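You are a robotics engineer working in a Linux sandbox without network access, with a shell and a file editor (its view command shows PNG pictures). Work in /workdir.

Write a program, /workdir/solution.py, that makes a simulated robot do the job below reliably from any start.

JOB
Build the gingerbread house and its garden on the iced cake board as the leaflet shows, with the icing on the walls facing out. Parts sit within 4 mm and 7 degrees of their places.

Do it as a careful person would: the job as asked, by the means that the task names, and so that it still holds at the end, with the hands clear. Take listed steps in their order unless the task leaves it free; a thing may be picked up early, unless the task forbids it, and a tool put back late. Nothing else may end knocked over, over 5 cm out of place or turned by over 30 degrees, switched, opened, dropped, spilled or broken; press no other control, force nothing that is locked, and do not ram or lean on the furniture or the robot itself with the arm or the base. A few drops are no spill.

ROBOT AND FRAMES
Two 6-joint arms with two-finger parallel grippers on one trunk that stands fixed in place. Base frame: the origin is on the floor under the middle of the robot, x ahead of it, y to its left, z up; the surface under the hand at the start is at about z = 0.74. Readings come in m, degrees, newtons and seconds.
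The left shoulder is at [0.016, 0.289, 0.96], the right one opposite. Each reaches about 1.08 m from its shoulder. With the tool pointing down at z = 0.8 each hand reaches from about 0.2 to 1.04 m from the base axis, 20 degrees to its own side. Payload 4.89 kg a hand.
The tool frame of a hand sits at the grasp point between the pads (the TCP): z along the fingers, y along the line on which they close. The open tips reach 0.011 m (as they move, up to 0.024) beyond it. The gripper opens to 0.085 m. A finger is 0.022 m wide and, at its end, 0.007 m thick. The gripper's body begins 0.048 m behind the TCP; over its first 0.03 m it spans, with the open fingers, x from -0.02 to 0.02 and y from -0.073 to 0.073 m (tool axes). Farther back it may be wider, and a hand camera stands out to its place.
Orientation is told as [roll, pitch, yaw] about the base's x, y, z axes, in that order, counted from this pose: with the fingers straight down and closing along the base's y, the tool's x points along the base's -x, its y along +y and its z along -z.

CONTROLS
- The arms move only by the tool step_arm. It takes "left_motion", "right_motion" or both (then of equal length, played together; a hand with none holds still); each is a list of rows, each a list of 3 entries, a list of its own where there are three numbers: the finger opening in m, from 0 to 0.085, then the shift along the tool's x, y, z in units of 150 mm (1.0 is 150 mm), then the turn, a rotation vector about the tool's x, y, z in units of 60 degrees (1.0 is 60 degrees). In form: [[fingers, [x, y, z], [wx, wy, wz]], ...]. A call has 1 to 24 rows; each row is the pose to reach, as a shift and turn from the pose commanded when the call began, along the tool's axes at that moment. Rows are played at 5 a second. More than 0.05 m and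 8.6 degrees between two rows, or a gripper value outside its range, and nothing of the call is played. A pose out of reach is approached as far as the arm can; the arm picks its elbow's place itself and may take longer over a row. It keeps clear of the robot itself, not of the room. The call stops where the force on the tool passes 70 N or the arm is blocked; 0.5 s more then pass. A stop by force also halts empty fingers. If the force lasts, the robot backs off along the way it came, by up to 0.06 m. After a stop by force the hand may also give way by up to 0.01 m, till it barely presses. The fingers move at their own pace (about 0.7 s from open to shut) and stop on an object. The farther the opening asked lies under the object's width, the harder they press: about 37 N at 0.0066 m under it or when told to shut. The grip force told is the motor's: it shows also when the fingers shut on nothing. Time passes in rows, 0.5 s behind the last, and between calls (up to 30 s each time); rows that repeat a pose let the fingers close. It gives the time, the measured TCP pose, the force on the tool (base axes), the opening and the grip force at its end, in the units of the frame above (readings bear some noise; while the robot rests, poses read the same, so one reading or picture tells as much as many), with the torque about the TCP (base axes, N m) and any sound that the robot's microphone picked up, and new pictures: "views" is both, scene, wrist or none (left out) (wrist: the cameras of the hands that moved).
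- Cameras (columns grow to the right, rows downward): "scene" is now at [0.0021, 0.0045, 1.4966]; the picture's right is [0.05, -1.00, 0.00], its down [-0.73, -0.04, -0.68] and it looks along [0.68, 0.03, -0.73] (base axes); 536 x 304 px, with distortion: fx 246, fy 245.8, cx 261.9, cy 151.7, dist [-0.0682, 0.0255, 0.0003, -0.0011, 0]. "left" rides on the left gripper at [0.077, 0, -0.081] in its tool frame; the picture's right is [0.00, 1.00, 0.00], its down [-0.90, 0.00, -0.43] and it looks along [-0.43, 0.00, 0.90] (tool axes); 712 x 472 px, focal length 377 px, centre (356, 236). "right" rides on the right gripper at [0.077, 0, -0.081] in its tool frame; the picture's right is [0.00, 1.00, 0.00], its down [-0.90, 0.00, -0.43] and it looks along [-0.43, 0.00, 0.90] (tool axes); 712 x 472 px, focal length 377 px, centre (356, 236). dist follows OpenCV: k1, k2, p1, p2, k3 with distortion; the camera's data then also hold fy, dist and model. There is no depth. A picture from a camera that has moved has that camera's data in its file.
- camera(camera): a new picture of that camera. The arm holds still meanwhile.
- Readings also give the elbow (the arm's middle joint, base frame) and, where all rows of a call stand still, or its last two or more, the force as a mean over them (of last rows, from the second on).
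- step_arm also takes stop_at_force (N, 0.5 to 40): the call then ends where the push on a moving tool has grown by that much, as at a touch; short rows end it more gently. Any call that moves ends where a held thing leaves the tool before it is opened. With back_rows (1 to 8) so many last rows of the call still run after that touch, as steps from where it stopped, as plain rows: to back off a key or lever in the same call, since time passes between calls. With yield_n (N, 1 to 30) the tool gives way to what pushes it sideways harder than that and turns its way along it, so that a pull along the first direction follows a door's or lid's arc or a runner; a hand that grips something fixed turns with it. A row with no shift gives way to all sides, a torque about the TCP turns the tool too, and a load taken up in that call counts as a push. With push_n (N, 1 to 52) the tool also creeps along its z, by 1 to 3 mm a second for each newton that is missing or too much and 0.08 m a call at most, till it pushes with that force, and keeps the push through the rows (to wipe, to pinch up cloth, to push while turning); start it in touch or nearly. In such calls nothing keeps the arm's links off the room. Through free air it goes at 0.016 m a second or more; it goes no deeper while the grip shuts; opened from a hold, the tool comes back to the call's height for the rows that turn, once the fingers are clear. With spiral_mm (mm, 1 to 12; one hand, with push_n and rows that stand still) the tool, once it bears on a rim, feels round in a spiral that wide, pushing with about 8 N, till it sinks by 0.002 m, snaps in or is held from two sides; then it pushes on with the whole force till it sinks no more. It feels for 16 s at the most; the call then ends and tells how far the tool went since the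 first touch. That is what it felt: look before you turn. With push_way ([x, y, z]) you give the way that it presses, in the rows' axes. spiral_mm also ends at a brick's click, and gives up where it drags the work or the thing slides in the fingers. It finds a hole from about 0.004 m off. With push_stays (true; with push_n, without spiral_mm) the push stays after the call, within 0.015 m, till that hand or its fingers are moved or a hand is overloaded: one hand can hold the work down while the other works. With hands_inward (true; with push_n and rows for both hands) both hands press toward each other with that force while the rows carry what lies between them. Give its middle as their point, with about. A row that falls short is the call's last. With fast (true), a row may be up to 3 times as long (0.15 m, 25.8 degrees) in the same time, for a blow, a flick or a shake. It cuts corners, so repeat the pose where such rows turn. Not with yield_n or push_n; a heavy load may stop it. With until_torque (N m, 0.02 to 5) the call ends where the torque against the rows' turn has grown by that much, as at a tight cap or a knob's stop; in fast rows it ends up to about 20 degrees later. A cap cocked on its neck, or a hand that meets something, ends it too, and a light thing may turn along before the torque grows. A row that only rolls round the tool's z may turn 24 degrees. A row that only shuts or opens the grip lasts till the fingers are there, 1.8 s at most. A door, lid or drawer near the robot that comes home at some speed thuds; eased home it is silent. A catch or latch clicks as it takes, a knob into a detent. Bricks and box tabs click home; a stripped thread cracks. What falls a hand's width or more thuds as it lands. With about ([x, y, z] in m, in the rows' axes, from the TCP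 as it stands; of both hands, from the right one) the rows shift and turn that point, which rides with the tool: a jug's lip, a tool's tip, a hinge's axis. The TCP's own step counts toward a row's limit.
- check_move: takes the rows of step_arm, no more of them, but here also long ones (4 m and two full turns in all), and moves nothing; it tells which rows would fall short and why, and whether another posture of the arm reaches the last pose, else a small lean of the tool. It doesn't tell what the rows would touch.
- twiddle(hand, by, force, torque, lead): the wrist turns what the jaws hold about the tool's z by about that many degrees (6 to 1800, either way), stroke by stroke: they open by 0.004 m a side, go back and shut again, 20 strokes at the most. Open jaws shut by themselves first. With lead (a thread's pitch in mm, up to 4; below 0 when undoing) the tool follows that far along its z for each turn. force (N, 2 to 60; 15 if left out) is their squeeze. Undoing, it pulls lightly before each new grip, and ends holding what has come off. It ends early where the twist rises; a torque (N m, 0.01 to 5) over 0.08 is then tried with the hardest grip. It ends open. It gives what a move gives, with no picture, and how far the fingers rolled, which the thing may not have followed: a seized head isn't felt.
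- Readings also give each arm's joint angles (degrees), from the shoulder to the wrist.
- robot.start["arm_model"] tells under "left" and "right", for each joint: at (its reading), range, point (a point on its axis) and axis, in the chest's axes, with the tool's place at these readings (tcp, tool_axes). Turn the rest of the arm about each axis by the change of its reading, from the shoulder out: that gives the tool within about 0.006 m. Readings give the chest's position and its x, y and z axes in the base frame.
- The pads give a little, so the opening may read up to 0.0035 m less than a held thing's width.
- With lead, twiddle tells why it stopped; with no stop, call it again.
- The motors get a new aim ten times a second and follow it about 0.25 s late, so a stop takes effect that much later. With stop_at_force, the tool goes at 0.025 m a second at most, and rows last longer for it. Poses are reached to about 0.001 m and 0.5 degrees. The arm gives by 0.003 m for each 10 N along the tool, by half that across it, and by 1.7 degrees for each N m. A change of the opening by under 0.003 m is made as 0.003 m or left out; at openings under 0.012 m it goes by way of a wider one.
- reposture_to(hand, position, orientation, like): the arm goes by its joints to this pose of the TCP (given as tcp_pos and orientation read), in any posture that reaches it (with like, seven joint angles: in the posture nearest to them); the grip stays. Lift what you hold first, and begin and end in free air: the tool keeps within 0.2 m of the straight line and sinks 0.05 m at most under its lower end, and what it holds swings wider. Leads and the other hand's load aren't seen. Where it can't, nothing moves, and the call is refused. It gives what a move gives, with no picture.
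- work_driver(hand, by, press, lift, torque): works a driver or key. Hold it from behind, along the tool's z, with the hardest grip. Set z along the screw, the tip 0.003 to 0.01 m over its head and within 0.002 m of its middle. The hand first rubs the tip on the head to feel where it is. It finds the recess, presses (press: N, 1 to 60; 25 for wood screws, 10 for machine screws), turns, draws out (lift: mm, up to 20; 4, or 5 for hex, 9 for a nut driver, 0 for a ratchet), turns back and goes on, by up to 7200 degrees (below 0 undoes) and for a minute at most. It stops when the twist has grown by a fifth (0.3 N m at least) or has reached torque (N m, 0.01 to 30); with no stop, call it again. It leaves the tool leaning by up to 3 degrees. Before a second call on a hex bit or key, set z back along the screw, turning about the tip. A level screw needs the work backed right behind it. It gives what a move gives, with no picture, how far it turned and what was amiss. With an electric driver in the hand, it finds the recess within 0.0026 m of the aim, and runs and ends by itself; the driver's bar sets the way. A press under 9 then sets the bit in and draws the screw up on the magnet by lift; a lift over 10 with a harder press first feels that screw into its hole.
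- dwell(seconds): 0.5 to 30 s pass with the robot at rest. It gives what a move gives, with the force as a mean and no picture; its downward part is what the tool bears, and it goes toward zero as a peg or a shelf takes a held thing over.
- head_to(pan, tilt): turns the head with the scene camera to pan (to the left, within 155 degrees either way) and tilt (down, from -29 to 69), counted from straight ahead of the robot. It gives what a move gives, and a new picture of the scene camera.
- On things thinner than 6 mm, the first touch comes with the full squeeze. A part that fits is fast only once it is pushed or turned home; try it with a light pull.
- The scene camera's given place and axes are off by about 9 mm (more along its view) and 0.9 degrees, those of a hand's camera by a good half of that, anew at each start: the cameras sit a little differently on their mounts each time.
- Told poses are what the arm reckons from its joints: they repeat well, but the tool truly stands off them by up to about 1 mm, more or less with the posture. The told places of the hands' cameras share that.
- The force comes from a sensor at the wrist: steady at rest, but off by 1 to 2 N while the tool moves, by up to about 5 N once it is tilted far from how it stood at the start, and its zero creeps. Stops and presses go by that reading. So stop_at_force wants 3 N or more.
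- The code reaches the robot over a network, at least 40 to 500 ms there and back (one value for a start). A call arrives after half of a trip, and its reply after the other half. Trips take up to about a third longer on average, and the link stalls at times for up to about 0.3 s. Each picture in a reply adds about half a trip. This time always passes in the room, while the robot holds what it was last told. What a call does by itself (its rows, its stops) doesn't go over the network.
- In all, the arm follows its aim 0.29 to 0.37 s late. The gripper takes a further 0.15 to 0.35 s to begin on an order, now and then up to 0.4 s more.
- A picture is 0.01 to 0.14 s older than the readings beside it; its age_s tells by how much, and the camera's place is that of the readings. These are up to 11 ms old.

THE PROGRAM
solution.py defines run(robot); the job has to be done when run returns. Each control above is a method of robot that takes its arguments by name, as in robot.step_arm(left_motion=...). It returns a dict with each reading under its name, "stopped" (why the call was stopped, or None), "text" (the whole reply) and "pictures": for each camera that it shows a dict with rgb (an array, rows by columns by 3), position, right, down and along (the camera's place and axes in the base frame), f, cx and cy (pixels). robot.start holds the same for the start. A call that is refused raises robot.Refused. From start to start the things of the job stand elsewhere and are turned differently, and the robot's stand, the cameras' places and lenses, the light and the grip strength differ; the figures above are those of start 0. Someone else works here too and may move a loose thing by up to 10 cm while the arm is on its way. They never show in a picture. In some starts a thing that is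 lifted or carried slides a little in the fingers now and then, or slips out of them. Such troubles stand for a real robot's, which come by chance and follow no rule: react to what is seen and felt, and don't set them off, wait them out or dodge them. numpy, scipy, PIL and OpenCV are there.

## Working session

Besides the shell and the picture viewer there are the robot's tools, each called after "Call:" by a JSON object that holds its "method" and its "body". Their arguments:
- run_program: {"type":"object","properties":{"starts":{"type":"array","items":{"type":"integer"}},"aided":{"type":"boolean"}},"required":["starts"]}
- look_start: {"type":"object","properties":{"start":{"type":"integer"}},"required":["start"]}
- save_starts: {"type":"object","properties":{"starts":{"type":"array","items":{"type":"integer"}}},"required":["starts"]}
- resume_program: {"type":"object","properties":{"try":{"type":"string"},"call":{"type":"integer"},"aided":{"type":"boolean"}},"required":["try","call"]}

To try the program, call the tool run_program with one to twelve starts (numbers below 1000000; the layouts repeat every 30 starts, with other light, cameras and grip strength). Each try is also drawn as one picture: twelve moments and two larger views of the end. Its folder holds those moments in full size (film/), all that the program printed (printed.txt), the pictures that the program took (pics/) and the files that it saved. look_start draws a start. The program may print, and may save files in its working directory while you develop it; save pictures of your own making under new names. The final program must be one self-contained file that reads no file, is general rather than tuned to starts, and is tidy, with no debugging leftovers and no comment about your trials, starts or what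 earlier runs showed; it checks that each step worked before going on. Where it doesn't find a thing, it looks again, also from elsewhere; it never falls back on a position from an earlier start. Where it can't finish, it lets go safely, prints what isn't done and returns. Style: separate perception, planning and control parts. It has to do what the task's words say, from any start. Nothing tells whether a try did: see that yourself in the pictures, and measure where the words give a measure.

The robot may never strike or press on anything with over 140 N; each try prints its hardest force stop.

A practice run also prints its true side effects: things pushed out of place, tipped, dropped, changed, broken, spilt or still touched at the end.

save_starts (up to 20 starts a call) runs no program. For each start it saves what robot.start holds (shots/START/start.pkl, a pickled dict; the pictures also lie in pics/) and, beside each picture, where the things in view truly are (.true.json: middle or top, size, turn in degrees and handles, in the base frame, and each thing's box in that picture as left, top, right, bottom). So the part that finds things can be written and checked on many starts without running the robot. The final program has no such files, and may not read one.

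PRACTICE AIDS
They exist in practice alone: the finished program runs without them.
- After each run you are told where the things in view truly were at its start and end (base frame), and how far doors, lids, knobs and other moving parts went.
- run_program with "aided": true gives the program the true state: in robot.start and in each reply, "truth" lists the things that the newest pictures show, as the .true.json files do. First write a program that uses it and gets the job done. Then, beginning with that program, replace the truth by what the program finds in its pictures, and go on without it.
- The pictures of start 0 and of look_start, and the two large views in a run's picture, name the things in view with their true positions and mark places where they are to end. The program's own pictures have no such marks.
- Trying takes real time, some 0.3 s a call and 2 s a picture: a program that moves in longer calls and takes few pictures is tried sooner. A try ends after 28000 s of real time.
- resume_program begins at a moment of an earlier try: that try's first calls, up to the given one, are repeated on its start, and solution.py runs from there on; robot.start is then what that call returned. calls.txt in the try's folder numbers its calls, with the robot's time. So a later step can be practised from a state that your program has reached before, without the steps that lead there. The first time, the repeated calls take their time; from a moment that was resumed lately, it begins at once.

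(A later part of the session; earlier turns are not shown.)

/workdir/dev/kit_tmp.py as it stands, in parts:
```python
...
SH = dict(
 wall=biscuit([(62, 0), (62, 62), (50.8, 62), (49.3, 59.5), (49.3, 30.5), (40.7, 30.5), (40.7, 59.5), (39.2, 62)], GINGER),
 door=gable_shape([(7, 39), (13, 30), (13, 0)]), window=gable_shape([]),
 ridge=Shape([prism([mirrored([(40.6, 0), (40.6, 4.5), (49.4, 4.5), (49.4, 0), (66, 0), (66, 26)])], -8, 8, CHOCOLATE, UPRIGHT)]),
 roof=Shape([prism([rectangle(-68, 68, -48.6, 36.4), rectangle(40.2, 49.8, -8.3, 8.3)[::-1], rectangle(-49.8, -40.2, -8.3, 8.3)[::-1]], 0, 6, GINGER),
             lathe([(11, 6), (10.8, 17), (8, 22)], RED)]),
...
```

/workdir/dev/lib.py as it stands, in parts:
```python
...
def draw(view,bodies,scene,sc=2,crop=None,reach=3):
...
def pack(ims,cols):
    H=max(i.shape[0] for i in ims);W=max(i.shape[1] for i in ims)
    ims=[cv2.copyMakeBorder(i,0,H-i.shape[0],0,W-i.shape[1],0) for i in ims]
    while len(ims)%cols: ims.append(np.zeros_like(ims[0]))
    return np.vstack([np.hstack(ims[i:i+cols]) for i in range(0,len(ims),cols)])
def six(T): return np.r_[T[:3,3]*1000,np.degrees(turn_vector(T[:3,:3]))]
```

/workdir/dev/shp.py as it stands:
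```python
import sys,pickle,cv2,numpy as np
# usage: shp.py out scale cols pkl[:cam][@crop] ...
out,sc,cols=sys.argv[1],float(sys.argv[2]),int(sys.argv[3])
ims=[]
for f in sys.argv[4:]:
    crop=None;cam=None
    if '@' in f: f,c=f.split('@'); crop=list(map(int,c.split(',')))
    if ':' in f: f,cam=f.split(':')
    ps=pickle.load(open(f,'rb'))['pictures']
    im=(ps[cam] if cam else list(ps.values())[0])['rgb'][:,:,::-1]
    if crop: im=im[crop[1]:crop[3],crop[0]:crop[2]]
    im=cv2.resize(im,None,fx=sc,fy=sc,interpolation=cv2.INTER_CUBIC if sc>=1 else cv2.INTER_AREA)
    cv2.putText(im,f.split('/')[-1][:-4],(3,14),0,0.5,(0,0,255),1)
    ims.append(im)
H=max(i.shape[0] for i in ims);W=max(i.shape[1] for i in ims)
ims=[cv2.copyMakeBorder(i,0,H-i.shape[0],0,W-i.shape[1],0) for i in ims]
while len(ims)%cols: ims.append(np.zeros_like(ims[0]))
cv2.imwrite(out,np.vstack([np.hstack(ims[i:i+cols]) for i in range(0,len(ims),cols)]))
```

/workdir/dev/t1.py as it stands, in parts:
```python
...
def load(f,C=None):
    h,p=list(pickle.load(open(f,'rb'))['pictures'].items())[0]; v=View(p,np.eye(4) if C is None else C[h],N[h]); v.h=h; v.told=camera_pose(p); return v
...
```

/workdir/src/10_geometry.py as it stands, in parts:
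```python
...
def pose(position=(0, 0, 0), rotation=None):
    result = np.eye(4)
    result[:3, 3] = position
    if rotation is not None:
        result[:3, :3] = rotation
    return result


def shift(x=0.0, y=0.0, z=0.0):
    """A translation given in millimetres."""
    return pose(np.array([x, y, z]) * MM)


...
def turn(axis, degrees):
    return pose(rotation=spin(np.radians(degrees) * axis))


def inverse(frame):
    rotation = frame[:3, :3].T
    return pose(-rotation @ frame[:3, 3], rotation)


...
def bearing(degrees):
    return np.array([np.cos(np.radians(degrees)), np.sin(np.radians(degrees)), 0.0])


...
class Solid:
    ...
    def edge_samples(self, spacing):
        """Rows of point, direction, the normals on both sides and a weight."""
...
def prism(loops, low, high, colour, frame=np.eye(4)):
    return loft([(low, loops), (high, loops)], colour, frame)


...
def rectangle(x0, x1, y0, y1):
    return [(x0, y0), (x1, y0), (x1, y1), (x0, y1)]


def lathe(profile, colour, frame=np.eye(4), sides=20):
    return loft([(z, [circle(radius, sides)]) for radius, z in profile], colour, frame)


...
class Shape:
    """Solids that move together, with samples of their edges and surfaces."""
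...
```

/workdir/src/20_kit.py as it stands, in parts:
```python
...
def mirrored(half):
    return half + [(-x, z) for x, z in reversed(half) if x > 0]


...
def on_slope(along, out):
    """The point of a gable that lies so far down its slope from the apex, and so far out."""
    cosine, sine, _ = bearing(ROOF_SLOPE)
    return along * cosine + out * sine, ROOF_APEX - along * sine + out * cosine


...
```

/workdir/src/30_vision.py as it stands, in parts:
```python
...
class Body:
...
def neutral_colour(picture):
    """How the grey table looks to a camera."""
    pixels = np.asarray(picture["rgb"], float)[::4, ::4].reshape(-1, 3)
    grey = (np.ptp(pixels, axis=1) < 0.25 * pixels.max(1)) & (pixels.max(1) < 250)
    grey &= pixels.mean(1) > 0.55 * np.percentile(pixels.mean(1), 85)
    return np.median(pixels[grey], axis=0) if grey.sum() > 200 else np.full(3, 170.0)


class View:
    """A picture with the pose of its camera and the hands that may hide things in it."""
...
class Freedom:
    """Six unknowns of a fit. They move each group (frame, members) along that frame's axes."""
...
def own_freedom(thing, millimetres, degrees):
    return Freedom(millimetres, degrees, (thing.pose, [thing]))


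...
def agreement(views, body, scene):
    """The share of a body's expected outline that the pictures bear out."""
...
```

View /workdir/start0/pics/000_scene.png

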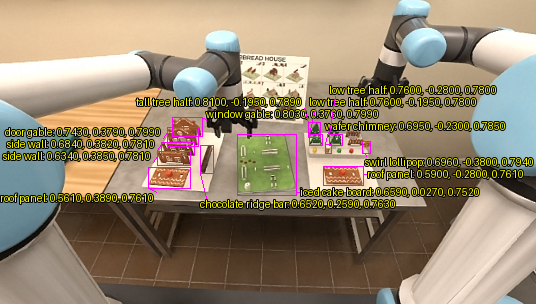

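```bash
cd /workdir; python dev/shp.py v/m.png 0.62 3 runs/005_start0/{rL0,rL1,rL2,rL3,rL4,rL5,rR0,rR1,rR2,rR3,rR4,rR5}.pkl; python - <<'E'
import json,pickle
for c in ('scene','left','right'):
    d=json.load(open(f'/workdir/shots/0/pics/000_{c}.true.json')) if __import__('os').path.exists(f'/workdir/shots/0/pics/000_{c}.true.json') else None
    print(c, json.dumps(d)[:2500])
st=pickle.load(open('/workdir/shots/0/start.pkl','rb'))
print(st.keys()); print(json.dumps(st['arm_model'])[:3000])
E
ls shots/0/pics
```

```text
scene {"time_s": 0.0, "things": [{"name": "iced cake board", "centre": [0.659, 0.027, 0.752], "size": [0.3, 0.22, 0.024], "yaw": -173.0, "tilt": 0, "foot_top_z": [0.74, 0.764], "box": [237, 134, 296, 195]}, {"name": "side wall", "centre": [0.634, 0.385, 0.781], "size": [0.124, 0.007, 0.062], "yaw": -93.0, "tilt": 0, "foot_top_z": [0.75, 0.812], "box": [157, 151, 190, 165]}, {"name": "side wall", "centre": [0.684, 0.382, 0.781], "size": [0.124, 0.007, 0.062], "yaw": -93.0, "tilt": 0, "foot_top_z": [0.75, 0.812], "box": [161, 142, 194, 155]}, {"name": "door gable", "centre": [0.743, 0.379, 0.799], "size": [0.124, 0.007, 0.098], "yaw": -93.0, "tilt": 0, "foot_top_z": [0.75, 0.848], "box": [167, 127, 198, 146]}, {"name": "window gable", "centre": [0.803, 0.376, 0.799], "size": [0.124, 0.007, 0.098], "yaw": -93.0, "tilt": 0, "foot_top_z": [0.75, 0.848], "box": [172, 117, 202, 136]}, {"name": "roof panel", "centre": [0.561, 0.389, 0.761], "size": [0.136, 0.085, 0.022], "yaw": -93.0, "tilt": 0, "foot_top_z": [0.75, 0.772], "box": [148, 167, 190, 188]}, {"name": "roof panel", "centre": [0.59, -0.28, 0.761], "size": [0.136, 0.085, 0.022], "yaw": -90.0, "tilt": 0, "foot_top_z": [0.75, 0.772], "box": [323, 166, 363, 185]}, {"name": "chocolate ridge bar", "centre":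 [0.652, 0.259, 0.763], "size": [0.016, 0.132, 0.026], "yaw": -93.0, "tilt": 0, "foot_top_z": [0.75, 0.776], "box": [200, 145, 213, 173]}, {"name": "gumdrop", "centre": [0.695, -0.33, 0.777], "size": [0.017, 0.017, 0.028], "yaw": -90.0, "tilt": 0, "foot_top_z": [0.762, 0.791]}, {"name": "gumdrop", "centre": [0.695, -0.18, 0.777], "size": [0.017, 0.017, 0.028], "yaw": -90.0, "tilt": 0, "foot_top_z": [0.762, 0.791]}, {"name": "gumdrop", "centre": [0.695, -0.28, 0.777], "size": [0.017, 0.017, 0.028], "yaw": -90.0, "tilt": 0, "foot_top_z": [0.762, 0.791]}, {"name": "wafer chimney", "centre": [0.695, -0.23, 0.785], "size": [0.021, 0.021, 0.046], "yaw": -90.0, "tilt": 0, "foot_top_z": [0.762, 0.808], "box": [325, 144, 331, 153]}, {"name": "swirl lollipop", "centre": [0.696, -0.38, 0.794], "size": [0.032, 0.008, 0.082], "yaw": -90.0, "tilt": 2, "foot_top_z": [0.753, 0.835], "box": [362, 141, 370, 153]}, {"name": "low tree half", "centre": [0.76, -0.195, 0.78], "size": [0.052, 0.007, 0.06], "yaw": -90.0, "tilt": 0, "foot_top_z": [0.75, 0.81], "box": [309, 134, 322, 145]}, {"name": "tall tree half", "centre": [0.81, -0.195, 0.789], "size": [0.052, 0.007, 0.078], "yaw": -90.0, "tilt": 0, "foot_top_z": [0.75, 0.828], "box": 
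left {"time_s": 0.0, "things": [{"name": "iced cake board", "centre": [0.659, 0.027, 0.752], "size": [0.3, 0.22, 0.024], "yaw": -173.0, "tilt": 0, "foot_top_z": [0.74, 0.764], "box": [111, 88, 389, 374]}, {"name": "side wall", "centre": [0.634, 0.385, 0.781], "size": [0.124, 0.007, 0.062], "yaw": -93.0, "tilt": 0, "foot_top_z": [0.75, 0.812], "box": [567, 230, 712, 272]}, {"name": "side wall", "centre": [0.684, 0.382, 0.781], "size": [0.124, 0.007, 0.062], "yaw": -93.0, "tilt": 0, "foot_top_z": [0.75, 0.812], "box": [554, 274, 712, 321]}, {"name": "door gable", "centre": [0.743, 0.379, 0.799], "size": [0.124, 0.007, 0.098], "yaw": -93.0, "tilt": 0, "foot_top_z": [0.75, 0.848], "box": [551, 321, 699, 398]}, {"name": "window gable", "centre": [0.803, 0.376, 0.799], "size": [0.124, 0.007, 0.098], "yaw": -93.0, "tilt": 0, "foot_top_z": [0.75, 0.848], "box": [618, 386, 661, 402]}, {"name": "roof panel", "centre": [0.561, 0.389, 0.761], "size": [0.136, 0.085, 0.022], "yaw": -93.0, "tilt": 0, "foot_top_z": [0.75, 0.772], "box": [572, 110, 712, 212]}, {"name": "roof panel", "centre": [0.59, -0.28, 0.761], "size": [0.136, 0.085, 0.022], "yaw": -90.0, "tilt": 0, "foot_top_z": [0.75, 0.772], "box": [0, 175, 26, 238]}, {"name": "chocolate ridge bar", "centre": [0.652, 0.259, 0.763], "size": [0.016, 0.132, 0.026], "yaw": -93.0, "tilt": 0, "foot_top_z": [0.75, 0.776], "box": [479, 190, 534, 311]}, {"name": "gumdrop", "centre": [0.695, -0.33, 0.777], "size": [0.017, 0.017, 0.028], "yaw": -90.0, "tilt": 0, "foot_top_z": [0.762, 0.791]}, {"name": "gumdrop", "centre": [0.695, -0.18, 0.777], "size": [0.017, 0.017, 0.028], "yaw": -90.0, "tilt": 0, "foot_top_z": [0.762, 0.791], "box": [45, 295, 72, 317]}, {"name": "gumdrop", "centre": [0.695, -0.28, 0.777], "size": [0.017, 0.017, 0.028], "yaw":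 -90.0, "tilt": 0, "foot_top_z": [0.762, 0.791]}, {"name": "wafer chimney", "centre": [0.695, -0.23, 0.785], "size": [0.021, 0.021, 0.046], "yaw": -90.0, "tilt": 0, "foot_top_z": [0.762, 0.808], "box": [0, 295, 23, 324]}, {"name": "swirl lollipop", "centre": [0.696, -0.38, 0.794], "size": [0.032, 0.008, 0.082], "yaw": -90.0, "tilt": 2, "foot_top_z": [0.753, 0.835]}, {"name": "low tree half", "centre": [0.76, -0.195, 0.78], "size": [0.052, 0.007, 0.06], "yaw": -90.0, "tilt": 0, "foot_top_z": [0.75, 0.81], "box": [34, 335, 107, 380]}, {"name": "tall tree half", "centre": [0.81, -0.195, 0.789], "size": [0.052, 0.007, 0.078], "yaw": -90.0, "tilt": 0, "foot_top_z": [0.75, 0.828], "box": [55, 368, 
right {"time_s": 0.0, "things": [{"name": "iced cake board", "centre": [0.659, 0.027, 0.752], "size": [0.3, 0.22, 0.024], "yaw": -173.0, "tilt": 0, "foot_top_z": [0.74, 0.764], "box": [592, 0, 712, 283]}, {"name": "side wall", "centre": [0.634, 0.385, 0.781], "size": [0.124, 0.007, 0.062], "yaw": -93.0, "tilt": 0, "foot_top_z": [0.75, 0.812]}, {"name": "side wall", "centre": [0.684, 0.382, 0.781], "size": [0.124, 0.007, 0.062], "yaw": -93.0, "tilt": 0, "foot_top_z": [0.75, 0.812]}, {"name": "door gable", "centre": [0.743, 0.379, 0.799], "size": [0.124, 0.007, 0.098], "yaw": -93.0, "tilt": 0, "foot_top_z": [0.75, 0.848]}, {"name": "window gable", "centre": [0.803, 0.376, 0.799], "size": [0.124, 0.007, 0.098], "yaw": -93.0, "tilt": 0, "foot_top_z": [0.75, 0.848]}, {"name": "roof panel", "centre": [0.561, 0.389, 0.761], "size": [0.136, 0.085, 0.022], "yaw": -93.0, "tilt": 0, "foot_top_z": [0.75, 0.772]}, {"name": "roof panel", "centre": [0.59, -0.28, 0.761], "size": [0.136, 0.085, 0.022], "yaw": -90.0, "tilt": 0, "foot_top_z": [0.75, 0.772], "box": [341, 6, 508, 116]}, {"name": "chocolate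 ridge bar", "centre": [0.652, 0.259, 0.763], "size": [0.016, 0.132, 0.026], "yaw": -93.0, "tilt": 0, "foot_top_z": [0.75, 0.776]}, {"name": "gumdrop", "centre": [0.695, -0.33, 0.777], "size": [0.017, 0.017, 0.028], "yaw": -90.0, "tilt": 0, "foot_top_z": [0.762, 0.791], "box": [354, 179, 373, 200]}, {"name": "gumdrop", "centre": [0.695, -0.18, 0.777], "size": [0.017, 0.017, 0.028], "yaw": -90.0, "tilt": 0, "foot_top_z": [0.762, 0.791], "box": [514, 178, 538, 199]}, {"name": "gumdrop", "centre": [0.695, -0.28, 0.777], "size": [0.017, 0.017, 0.028], "yaw": -90.0, "tilt": 0, "foot_top_z": [0.762, 0.791], "box": [408, 179, 427, 199]}, {"name": "wafer chimney", "centre": [0.695, -0.23, 0.785], "size": [0.021, 0.021, 0.046], "yaw": -90.0, "tilt": 0, "foot_top_z": [0.762, 0.808], "box": [460, 178, 492, 210]}, {"name": "swirl lollipop", "centre": [0.696, -0.38, 0.794], "size": [0.032, 0.008, 0.082], "yaw": -90.0, "tilt": 2, "foot_top_z": [0.753, 0.835], "box": [284, 185, 323, 219]}, {"name": "low tree half", "centre": [0.76, -0.195, 0.78], "size": [0.052, 0.007, 0.06], "yaw": -90.0, "tilt": 0, "foot_top_z": [0.75, 0.81], "box": [465, 235, 522, 269]}, {"name": "tall tree half", "centre": [0.81, -0.195, 0.789], "size": [0.052, 0.007, 0.078], "yaw": -90.0, "tilt": 0, "foot_top_z": [0.75, 0.828], "box": [460, 275, 513, 322]}, {"name": "low tree half", "centre": [0.76, -0.28, 0.78], "size": [0.
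dict_keys(['stopped', 'text', 'time_s', 'left_tcp_pos', 'left_orientation', 'left_force', 'left_moment', 'left_opening', 'left_gripper_force', 'left_joint angles', 'left_elbow', 'right_tcp_pos', 'right_orientation', 'right_force', 'right_moment', 'right_opening', 'right_gripper_force', 'right_joint angles', 'right_elbow', 'chest position', 'chest axes', 'head pan, tilt', 'pictures', 'arm_model'])
{"left": {"at": [18.61, 12.83, 0.0, 97.84, 110.61, 89.96, 18.64], "range": [[-170.0, 170.0], [-95.0, 112.0], [0.0, 0.0], [2.0, 164.0], [-66.0, 273.0], [-170.0, 170.0], [-175.0, 175.0]], "point": [[0.06, 0.42, 0.0], [0.016, 0.2892, 0.0], [0.016, 0.2892, 0.0], [0.1472, 0.3832, 0.4144], [0.4948, 0.2662, 0.276], [0.4542, 0.1458, 0.276], [0.5489, 0.1139, 0.1759]], "axis": [[0.0, 0.0, -1.0], [0.3192, 0.9477, 0.0], [0.0, 0.0, 0.0], [0.3192, 0.9477, 0.0], [-0.3192, -0.9477, 0.0], [0.9477, -0.3192, -0.0011], [0.0013, 0.0003, 1.0]], "slides": [false, false, false, false, false, false, false], "tcp": [0.5487, 0.1138, 0.0338], "tool_axes": [[-1.0, -0.0004, 0.0013], [-0.0004, 1.0, -0.0003], [-0.0013, -0.0003, -1.0]]}, "right": {"at": [-4.85, 14.47, 0.0, 89.01, 103.33, 90.11, -4.98], "range": [[-170.0, 170.0], [-95.0, 112.0], [0.0, 0.0], [2.0, 164.0], [-66.0, 273.0], [-170.0, 170.0], [-175.0, 175.0]], "point": [[0.06, -0.42, 0.0], [0.0717, -0.2825, 0.0], [0.0717, -0.2825, 0.0], [0.1664, -0.422, 0.4115], [0.5463, -0.4542, 0.3201], [0.557, -0.3277, 0.3201], [0.6564, -0.3363, 0.2199]], "axis": [[0.0, 0.0, 1.0], [0.0845, 0.9964, 0.0], [0.0, 0.0, 0.0], [0.0845, 0.9964, 0.0], [-0.0845, -0.9964, 0.0], [-0.9964, 0.0845, 0.0026], [-0.0028, -0.0017, -1.0]], "slides": [false, false, false, false, false, false, false], "tcp": [0.656, -0.3365, 0.0778], "tool_axes": [[-1.0, -0.0024, 0.0028], [-0.0024, 1.0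, -0.0017], [-0.0028, -0.0017, -1.0]]}}
000_left.json
000_left.png
000_left.true.json
000_right.json
000_right.png
000_right.true.json
000_scene.json
000_scene.png
000_scene.true.json
```

View /workdir/v/m.png

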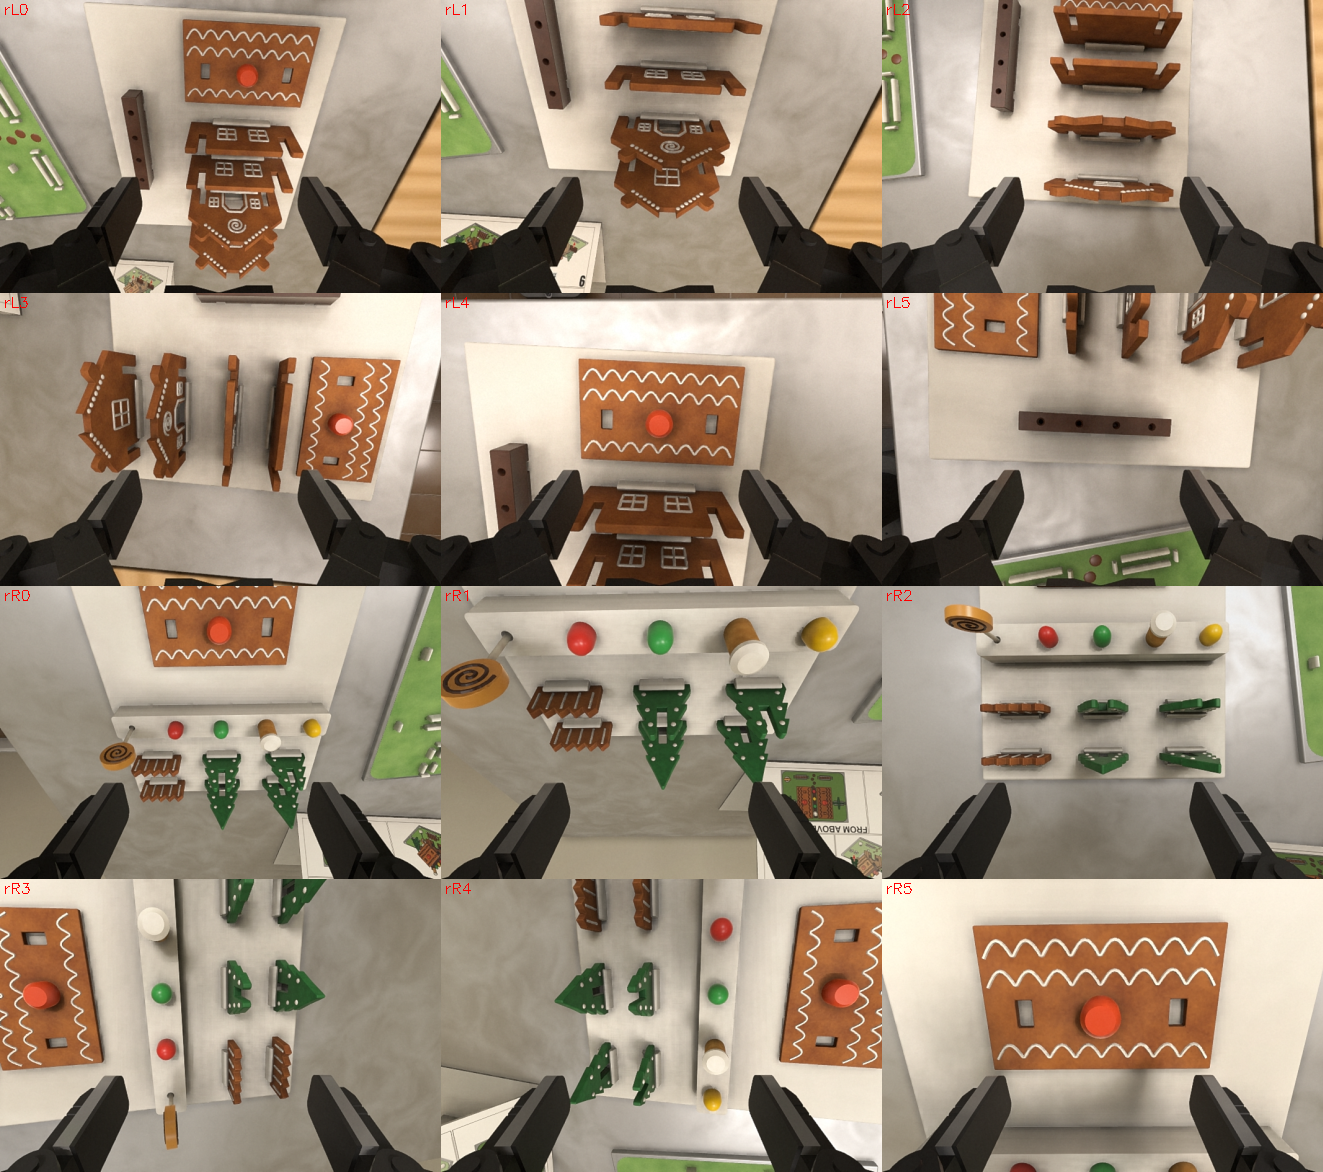

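```bash
cd /workdir; cat > dev/t2.py <<'E'
exec(open('dev/lib.py').read()); exec(open('dev/kit_tmp.py').read())
st=pickle.load(open('shots/0/start.pkl','rb')); N={h:neutral_colour(st['pictures'][h]) for h in ('left','right')}
C=pickle.load(open('dev/cal1.pkl','rb'))
def load(f,C=C):
    h,p=list(pickle.load(open(f,'rb'))['pictures'].items())[0]; v=View(p,C[h],N[h]); v.h=h; return v
def P(x,y,z,yaw): return pose([x,y,z])@turn(Z,yaw)
B=dict(w1=Body(SH['wall'],P(.634,.385,.75,-93)),w2=Body(SH['wall'],P(.684,.382,.75,-93)),door=Body(SH['door'],P(.743,.379,.75,-93)),win=Body(SH['window'],P(.803,.376,.75,-93)),
 rl=Body(SH['roof'],P(.567,.389,.75,-93)),rr=Body(SH['roof'],P(.596,-.28,.75,-90)),ridge=Body(SH['ridge'],P(.652,.259,.75,-3)),
 yellow=Body(SH['yellow'],P(.695,-.18,.7725,0)),chim=Body(SH['chim'],P(.695,-.23,.7725,0)),green=Body(SH['green'],P(.695,-.28,.7725,0)),red=Body(SH['red'],P(.695,-.33,.7725,0)),lolli=Body(SH['lolli'],P(.695,-.38,.753,-90)),
 l1=Body(SH['low'],P(.76,-.195,.75,-90)),l2=Body(SH['low'],P(.76,-.28,.75,-90)),t1=Body(SH['tall'],P(.81,-.195,.75,-90)),t2=Body(SH['tall'],P(.81,-.28,.75,-90)),
 f1=Body(SH['fence'],P(.76,-.365,.75,-90)),f2=Body(SH['fence'],P(.81,-.365,.75,-90)))
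V=[load(f'runs/005_start0/r{h}{k}.pkl') for h in 'LR' for k in range(6)]
S=list(B.values()); P0={k:b.pose.copy() for k,b in B.items()}
t=time.time()
fv=[own_freedom(v,0.5,0.06) for v in V]
fit(V,S,S,[own_freedom(b,(2,2,1),(2,2,2)) for b in S]+fv,(6,3,2,2)); print(time.time()-t)
for k,b in B.items(): print(k,six(inverse(P0[k])@b.pose),round(agreement(V,b,S),2))
pickle.dump(({k:b.pose for k,b in B.items()},[v.pose for v in V]),open('dev/parts0.pkl','wb'))
cv2.imwrite('v/a.png',pack([draw(V[1],S,S,2.6,([.72,.36,.78],520,330)),draw(V[7],S,S,2.6,([.75,-.28,.78],712,330))[:,:1352+500]],1))
E
python dev/t2.py
```

```text
2.003363847732544
w1 [ 0.46 -0.15 -0.8   0.01 -0.05 -0.09] 0.74
w2 [-0.04  0.12 -1.36  0.21  0.02 -0.14] 0.85
door [ 0.19  1.06 -0.74  0.04  0.01 -0.09] 0.75
win [ 0.37  1.38 -0.7   0.18  0.03 -0.08] 0.83
rl [ 0.71 -0.47 -1.21  0.29  0.05 -0.06] 0.96
rr [-0.38 -1.27 -0.88 -0.02 -0.   -0.08] 0.92
ridge [ 0.15 -1.52 -1.4  -1.19 -0.01 -0.05] 0.65
yellow [-0.61  0.51  0.41 -0.37 -0.49  0.06] 0.58
chim [-0.67  0.58  0.82  1.12 -1.41  0.13] 0.84
green [-0.73  0.24  0.58 -0.65 -0.21  0.02] 0.82
red [-0.76  0.05  0.59 -1.47 -0.49  0.05] 0.83
lolli [ 0.14  0.04 -0.72 -0.77  0.03  0.5 ] 0.4
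l1 [-0.73 -0.75 -0.92 -0.17 -0.13 -0.  ] 0.59
l2 [-0.23 -0.78 -0.65  0.01  0.01 -0.1 ] 0.56
t1 [-0.72  0.23 -0.64  0.76  0.33 -1.52] 0.66
t2 [-0.13 -0.99 -0.16  0.03 -0.05 -0.26] 0.7
f1 [ 0.38 -0.38 -1.2   0.85 -0.29 -0.19] 0.68
f2 [ 0.36  0.78 -1.22  2.74 -0.23 -0.03] 0.7
```

View /workdir/v/a.png

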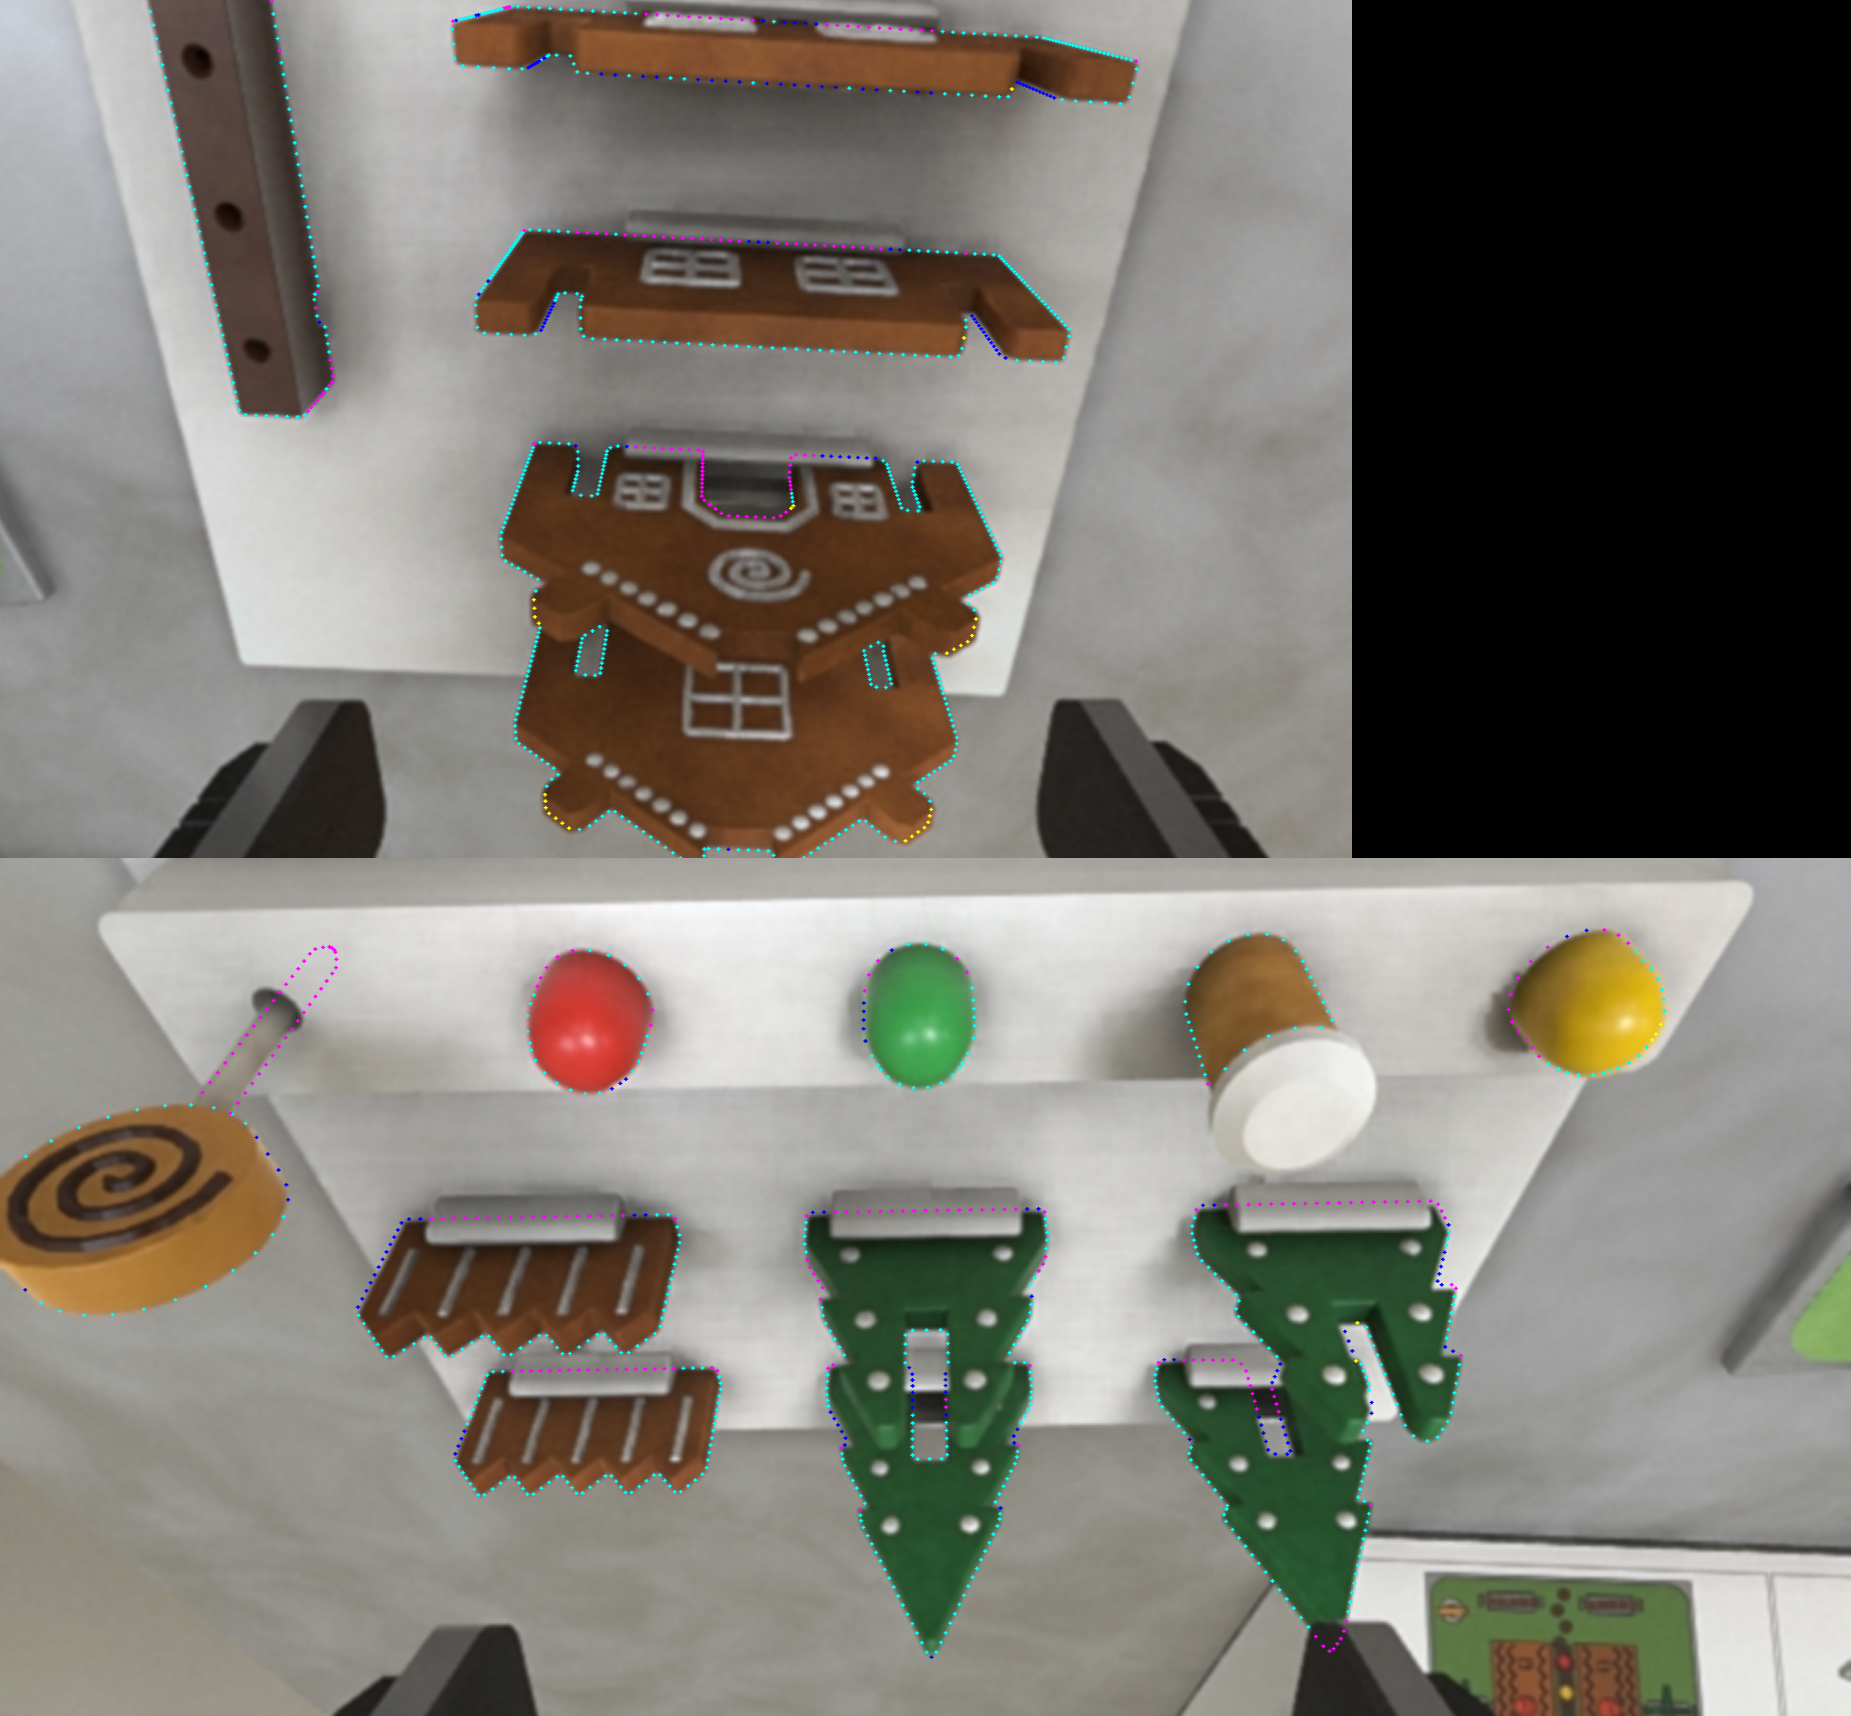

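```bash
cd /workdir; cat > dev/shapefit.py <<'E'
class ShapeFreedom:
    """up to six params of a shape builder"""
    def __init__(s,build,par,keys,bodies,sig=1.0):
        s.build,s.par,s.keys,s.bodies,s.sig=build,par,keys,bodies,sig; s.value=np.zeros(6); s.cache=None
    def jac(s):
        sh=s.bodies[0].shape
        if s.cache is None or s.cache[0] is not sh:
            e0=np.vstack([q.edge_samples(2.5*MM) for q in s.build(s.par)])[:,:3]; J=np.zeros((len(e0),3,6))
            for i,k in enumerate(s.keys):
                for d in (1e-4,-1e-4):
                    e=np.vstack([q.edge_samples(2.5*MM) for q in s.build({**s.par,k:s.par[k]+d})])[:,:3]
                    if e.shape==e0.shape and np.abs(e-e0).max()<1e-5: J[:,:,i]=(e-e0)/d; break
                else: print('nojac',k)
            s.cache=(sh,cKDTree(e0),J)
        return s.cache
    def columns(s,o,points,grad):
        if o.body not in s.bodies: return np.zeros((len(points),6))
        _,tree,J=s.jac(); j=J[tree.query(o.points)[1]]
        s.__dict__.setdefault('outs',{})[id(o)]=(o,j)
        return np.einsum('ni,nik->nk',grad@o.body.pose[:3,:3],j)*s.sig
    def advance(s,step):
        s.value+=step
        for i,k in enumerate(s.keys): s.par[k]+=step[i]*s.sig
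        for o,j in getattr(s,'outs',{}).values(): o.points=o.points+j@step*s.sig
        s.outs={}
class Bias:
    def __init__(s,cols): s.value=np.zeros(6); s.outs={}; s.cols=cols
    def columns(s,o,points,grad):
        c=np.stack([np.isin(o.colour,k)*1.0 for k in s.cols],1); s.outs[id(o)]=(o,c); return c
    def advance(s,step):
        s.value+=step
        for o,c in s.outs.values(): o.target=o.target-(c@step)[:,None]*o.outward
        s.outs={}
def shape_freedoms(build,par,bodies,keys=None,sig=1.0):
    keys=list(keys or par); return [ShapeFreedom(build,par,keys[i:i+6],bodies,sig) for i in range(0,len(keys),6)]
def rebuild(fs):
    done={}
    for f in fs:
        k=id(f.bodies[0])
        if k not in done:
            done[k]=Shape(f.build(f.par))
            for b in f.bodies: b.shape=done[k]
def b_board(p):
    def rail(x, y, angle, length, width, height):
        half = [(width / 2, 0), (width / 2, height - p['cz']), (width / 2 - p['cx'], height)]
        return prism([mirrored(half)], -length / 2, length / 2, WHITE, shift(x, y) @ turn(Z, angle) @ UPRIGHT)
    a,b=p['lx']-p['lr'],p['ly']-p['lr']
    corners = [(a, b), (-a, b), (-a, -b), (a, -b)]
    lawn = [np.array(c) + p['lr'] * bearing(90 * k + a)[:2] for k, c in enumerate(corners) for a in np.linspace(0, 90, 5)]
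    z=p['lz']
    solids = [prism([lawn], z-0.2, z, LAWN), lathe([(p['d0'], 0), (p['d1'], 9), (p['d2'], 16)], WHITE, shift(p['dx'], p['dy']))]
    solids += [lathe([(p['sr'], z), (p['sr']-0.2, p['sz'])], CHOCOLATE, shift(p['sx'] * (-1) ** k, p['sy'] - p['sd'] * k), 14) for k in range(4)]
    for side, way in itertools.product((-1, 1), repeat=2):
        solids += [rail(side * p['wx'] + way * p['wo'], p['wy'], 0, p['wl'], p['ww'], p['wh']),
                   rail(side * p['wx'], p['wy'] + way * p['eo'], 90, p['el'], p['ew'], p['eh']),
                   rail(side * p['fx'], p['fy'] + way * p['fo'], 90, p['fl'], p['fw'], p['fh']),
                   rail(side * p['fx'] + way * p['fe'], p['fy'], 0, p['gl'], p['gw'], p['gh']),
                   rail(side * p['tx'] + way * p['te'], p['ty'], 0, p['gl'], p['gw'], p['gh']),
                   rail(side * (p['tx']-p['ts']), p['ty'] + way * p['to'], 90, p['tl'], p['tw'], p['th']),
                   rail(side * (p['tx']+p['ts']), p['ty'] + way * p['to'], 90, p['tl'], p['tw'], p['th'])]
    return solids
PB=dict(cz=2.5,cx=1.6,lx=145,ly=105,lr=20,lz=0.5,d0=13,d1=11.3,d2=7,dx=122,dy=-70,sr=6.5,sz=1.2,sx=4,sy=-40,sd=17,wx=45,wo=6.8,wy=28,wl=64,ww=5.2,wh=8,eo=65,el=12,ew=4.2,eh=7,
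 fx=55.5,fy=-82,fo=6.7,fl=52,fw=5.2,fh=7,fe=33.2,gl=12,gw=4.2,gh=7,tx=112,ty=28,te=29.2,ts=14,to=6.7,tl=16,tw=5.2,th=7)
def bis(half,c): return [prism([mirrored(half)], -3.5, 3.5, c, UPRIGHT)]
PW=dict(L=62,H=62,s=4.3,c=45,f=30.5)
def b_wall(p): c,s,H=p['c'],p['s'],p['H']; return bis([(p['L'],0),(p['L'],H),(c+s+1.5,H),(c+s,H-2.5),(c+s,p['f']),(c-s,p['f']),(c-s,H-2.5),(c-s-1.5,H)],GINGER)
PG=dict(L=62,s=4.3,f=31.5,up=0,tc=50,tw=7,th=12,t1=9,t2=5,n=8.8,nf=90.5,top=98)
def b_gable(p,doorway=[]):
    s=p['s']; slot = [(45-s-1.5, 0), (45-s, 2.5), (45-s, p['f']), (45+s, p['f']), (45+s, 2.5), (45+s+1.5, 0)]
    c,w,u=p['tc'],p['tw'],p['up']
    tab = [on_slope(*q) for q in ((c+w, u), (c+w, p['t1']), (c+p['t2'], p['th']), (c-p['t2'], p['th']), (c-w, p['t1']), (c-w, u))]
    return bis(doorway + slot + [(p['L'], 0), (p['L'], 54+u/.766)] + tab + [(9.6, p['top']), (p['n'], 96), (p['n'], p['nf'])], GINGER)
PR=dict(L=68,a=-48.6,b=36.4,hx=4.8,hy=8.3,ky=0,r0=11,r1=10.8,z1=17,r2=8)
def b_roof(p): return [prism([rectangle(-p['L'], p['L'], p['a'], p['b'])]+[rectangle(c-p['hx'], c+p['hx'], -p['hy'], p['hy'])[::-1] for c in (45,-45)], 0, 6, GINGER), lathe([(p['r0'], 6), (p['r1'], p['z1']), (p['r2'], 22)], RED,shift(y=p['ky']))]
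PD=dict(r0=8.5,r1=8.3,r2=7,r3=4.5,z0=0)
def b_gum(p,c=RED): return [lathe([(p['r0'], p['z0']), (p['r1'], 10), (p['r2'], 14), (p['r3'], 17), (1.5, 18)], c)]
def show(p): print({k:round(float(v),2) for k,v in p.items()})
E
cat > dev/t3.py <<'E'
src=open('dev/t2.py').read().split('t=time.time()')[0]; exec(src); exec(open('dev/shapefit.py').read())
board=Body(Shape(b_board(PB)),C['board'].copy()); board.pose[2,3]=0.748
VB=[load(f'runs/005_start0/b{h}{k}.pkl') for h,n in (('L',15),('R',9)) for k in range(n)]
V=V+VB; S=S+[board]
M={h:Body(None,C[h].copy()) for h in N}
fr=[own_freedom(board,(2,2,0.01),(0.02,0.02,1))]+[Freedom(2,0.3,(M[h].pose,[M[h]]),*[(v.pose,[v]) for v in V if v.h==h]) for h in N]
fr+=[own_freedom(v,0.4,0.05) for v in V]+[own_freedom(b,(1,1,0.02 if b.pose[2,3]<.76 else 1),(1,1,1) if k not in('rl','rr','ridge') else (.02,.02,1)) for k,b in B.items()]
fs=shape_freedoms(b_board,PB,[board])+shape_freedoms(b_wall,PW,[B['w1'],B['w2']])+shape_freedoms(b_gable,PG,[B['win'],B['door']])+shape_freedoms(b_roof,PR,[B['rl'],B['rr']])+shape_freedoms(b_gum,PD,[B['red']])
for it in range(4):
    rebuild(fs); bias=Bias([[WHITE],[LAWN],[GINGER],[CHOCOLATE],[FIR],[RED,GREEN,YELLOW,AMBER]])
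    fit(V,S,S,fr+fs+[bias],(3,))
print('bias',bias.value)
for p in (PB,PW,PG,PR,PD): show(p)
for k,b in B.items(): print(k,six(inverse(P0[k])@b.pose))
print([six(M[h].pose) for h in M],[six(C[h]) for h in M], six(board.pose))
rebuild(fs)
cv2.imwrite('v/a.png',pack([draw(VB[k],[board],[board],2.6)[:900,:] for k in (9,)]+[draw(VB[1],[board],[board],2.6)[150:850,:]],1))
E
time python dev/t3.py
```

```text
bias [-0.02  0.03 -0.47 -0.46 -0.5  -0.37]
{'cz': 2.51, 'cx': 1.61, 'lx': 145.14, 'ly': 105.09, 'lr': 19.77, 'lz': -0.28, 'd0': 13.06, 'd1': 11.02, 'd2': 6.89, 'dx': 122.09, 'dy': -70.06, 'sr': 6.92, 'sz': 0.02, 'sx': 4.01, 'sy': -40.06, 'sd': 17.02, 'wx': 45.05, 'wo': 6.67, 'wy': 28.01, 'wl': 63.29, 'ww': 5.27, 'wh': 8.69, 'eo': 64.99, 'el': 11.11, 'ew': 3.92, 'eh': 9.19, 'fx': 56.06, 'fy': -82.12, 'fo': 6.73, 'fl': 51.14, 'fw': 5.28, 'fh': 6.06, 'fe': 33.08, 'gl': 11.09, 'gw': 4.27, 'gh': 6.43, 'tx': 112.23, 'ty': 28.02, 'te': 29.01, 'ts': 14.05, 'to': 6.69, 'tl': 15.02, 'tw': 5.19, 'th': 6.79}
{'L': 61.7, 'H': 61.67, 's': 4.28, 'c': 45.06, 'f': 30.58}
{'L': 62.06, 's': 3.95, 'f': 31.3, 'up': -0.07, 'tc': 50.08, 'tw': 7.11, 'th': 13.0, 't1': 9.59, 't2': 5.01, 'n': 8.43, 'nf': 90.02, 'top': 97.84}
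{'L': 67.89, 'a': -48.86, 'b': 36.15, 'hx': 4.75, 'hy': 8.33, 'ky': 0.2, 'r0': 11.25, 'r1': 11.29, 'z1': 16.02, 'r2': 8.03}
{'r0': 8.46, 'r1': 8.31, 'r2': 7.11, 'r3': 4.5, 'z0': 0.49}
w1 [ 0.26 -0.22  0.    0.17  0.05 -0.05]
w2 [-0.11 -0.41 -0.   -0.02  0.04 -0.04]
door [ 0.03  0.51  0.    0.05  0.06 -0.04]
win [ 0.22  0.33 -0.   -0.09  0.07 -0.03]
rl [ 0.68  0.18 -0.    0.    0.   -0.04]
rr [-0.05 -0.31 -0.01 -0.   -0.01 -0.06]
ridge [-0.09 -0.28 -0.01  0.    0.01 -0.06]
yellow [-0.61 -0.05  0.92  0.05  0.11  0.1 ]
chim [-0.54  0.01  0.82  0.76 -0.72  0.05]
green [-0.73  0.1   1.31 -0.03  0.21  0.02]
red [-0.79  0.11  0.98 -0.18  0.35  0.01]
lolli [-0.04 -0.23 -0.   -1.05 -0.04  0.1 ]
l1 [ 0.07 -0.55 -0.    0.19 -0.1  -0.05]
l2 [ 0.05 -0.56  0.    0.25 -0.05  0.04]
t1 [ 0.18 -0.73  0.    0.   -0.12 -0.07]
t2 [ 0.07 -0.76  0.01  0.07 -0.02  0.12]
f1 [ 0.02 -0.58  0.    0.63 -0.01  0.2 ]
f2 [-0.01 -0.6  -0.    0.8   0.07  0.33]
[array([ 1.02,  5.66, -8.55,  0.11, -0.11,  0.16]), array([ 2.68, -0.67,  7.84, -0.24, -0.53,  0.49])] [array([ 0.97,  5.62, -8.6 ,  0.1 , -0.13,  0.18]), array([ 2.8 , -0.75,  7.74, -0.25, -0.54,  0.5 ])] [ 658.13   26.52  748.01    0.07   -0.01 -173.48]
real	0m20.381s
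user	0m26.950s
sys	0m0.645s
```

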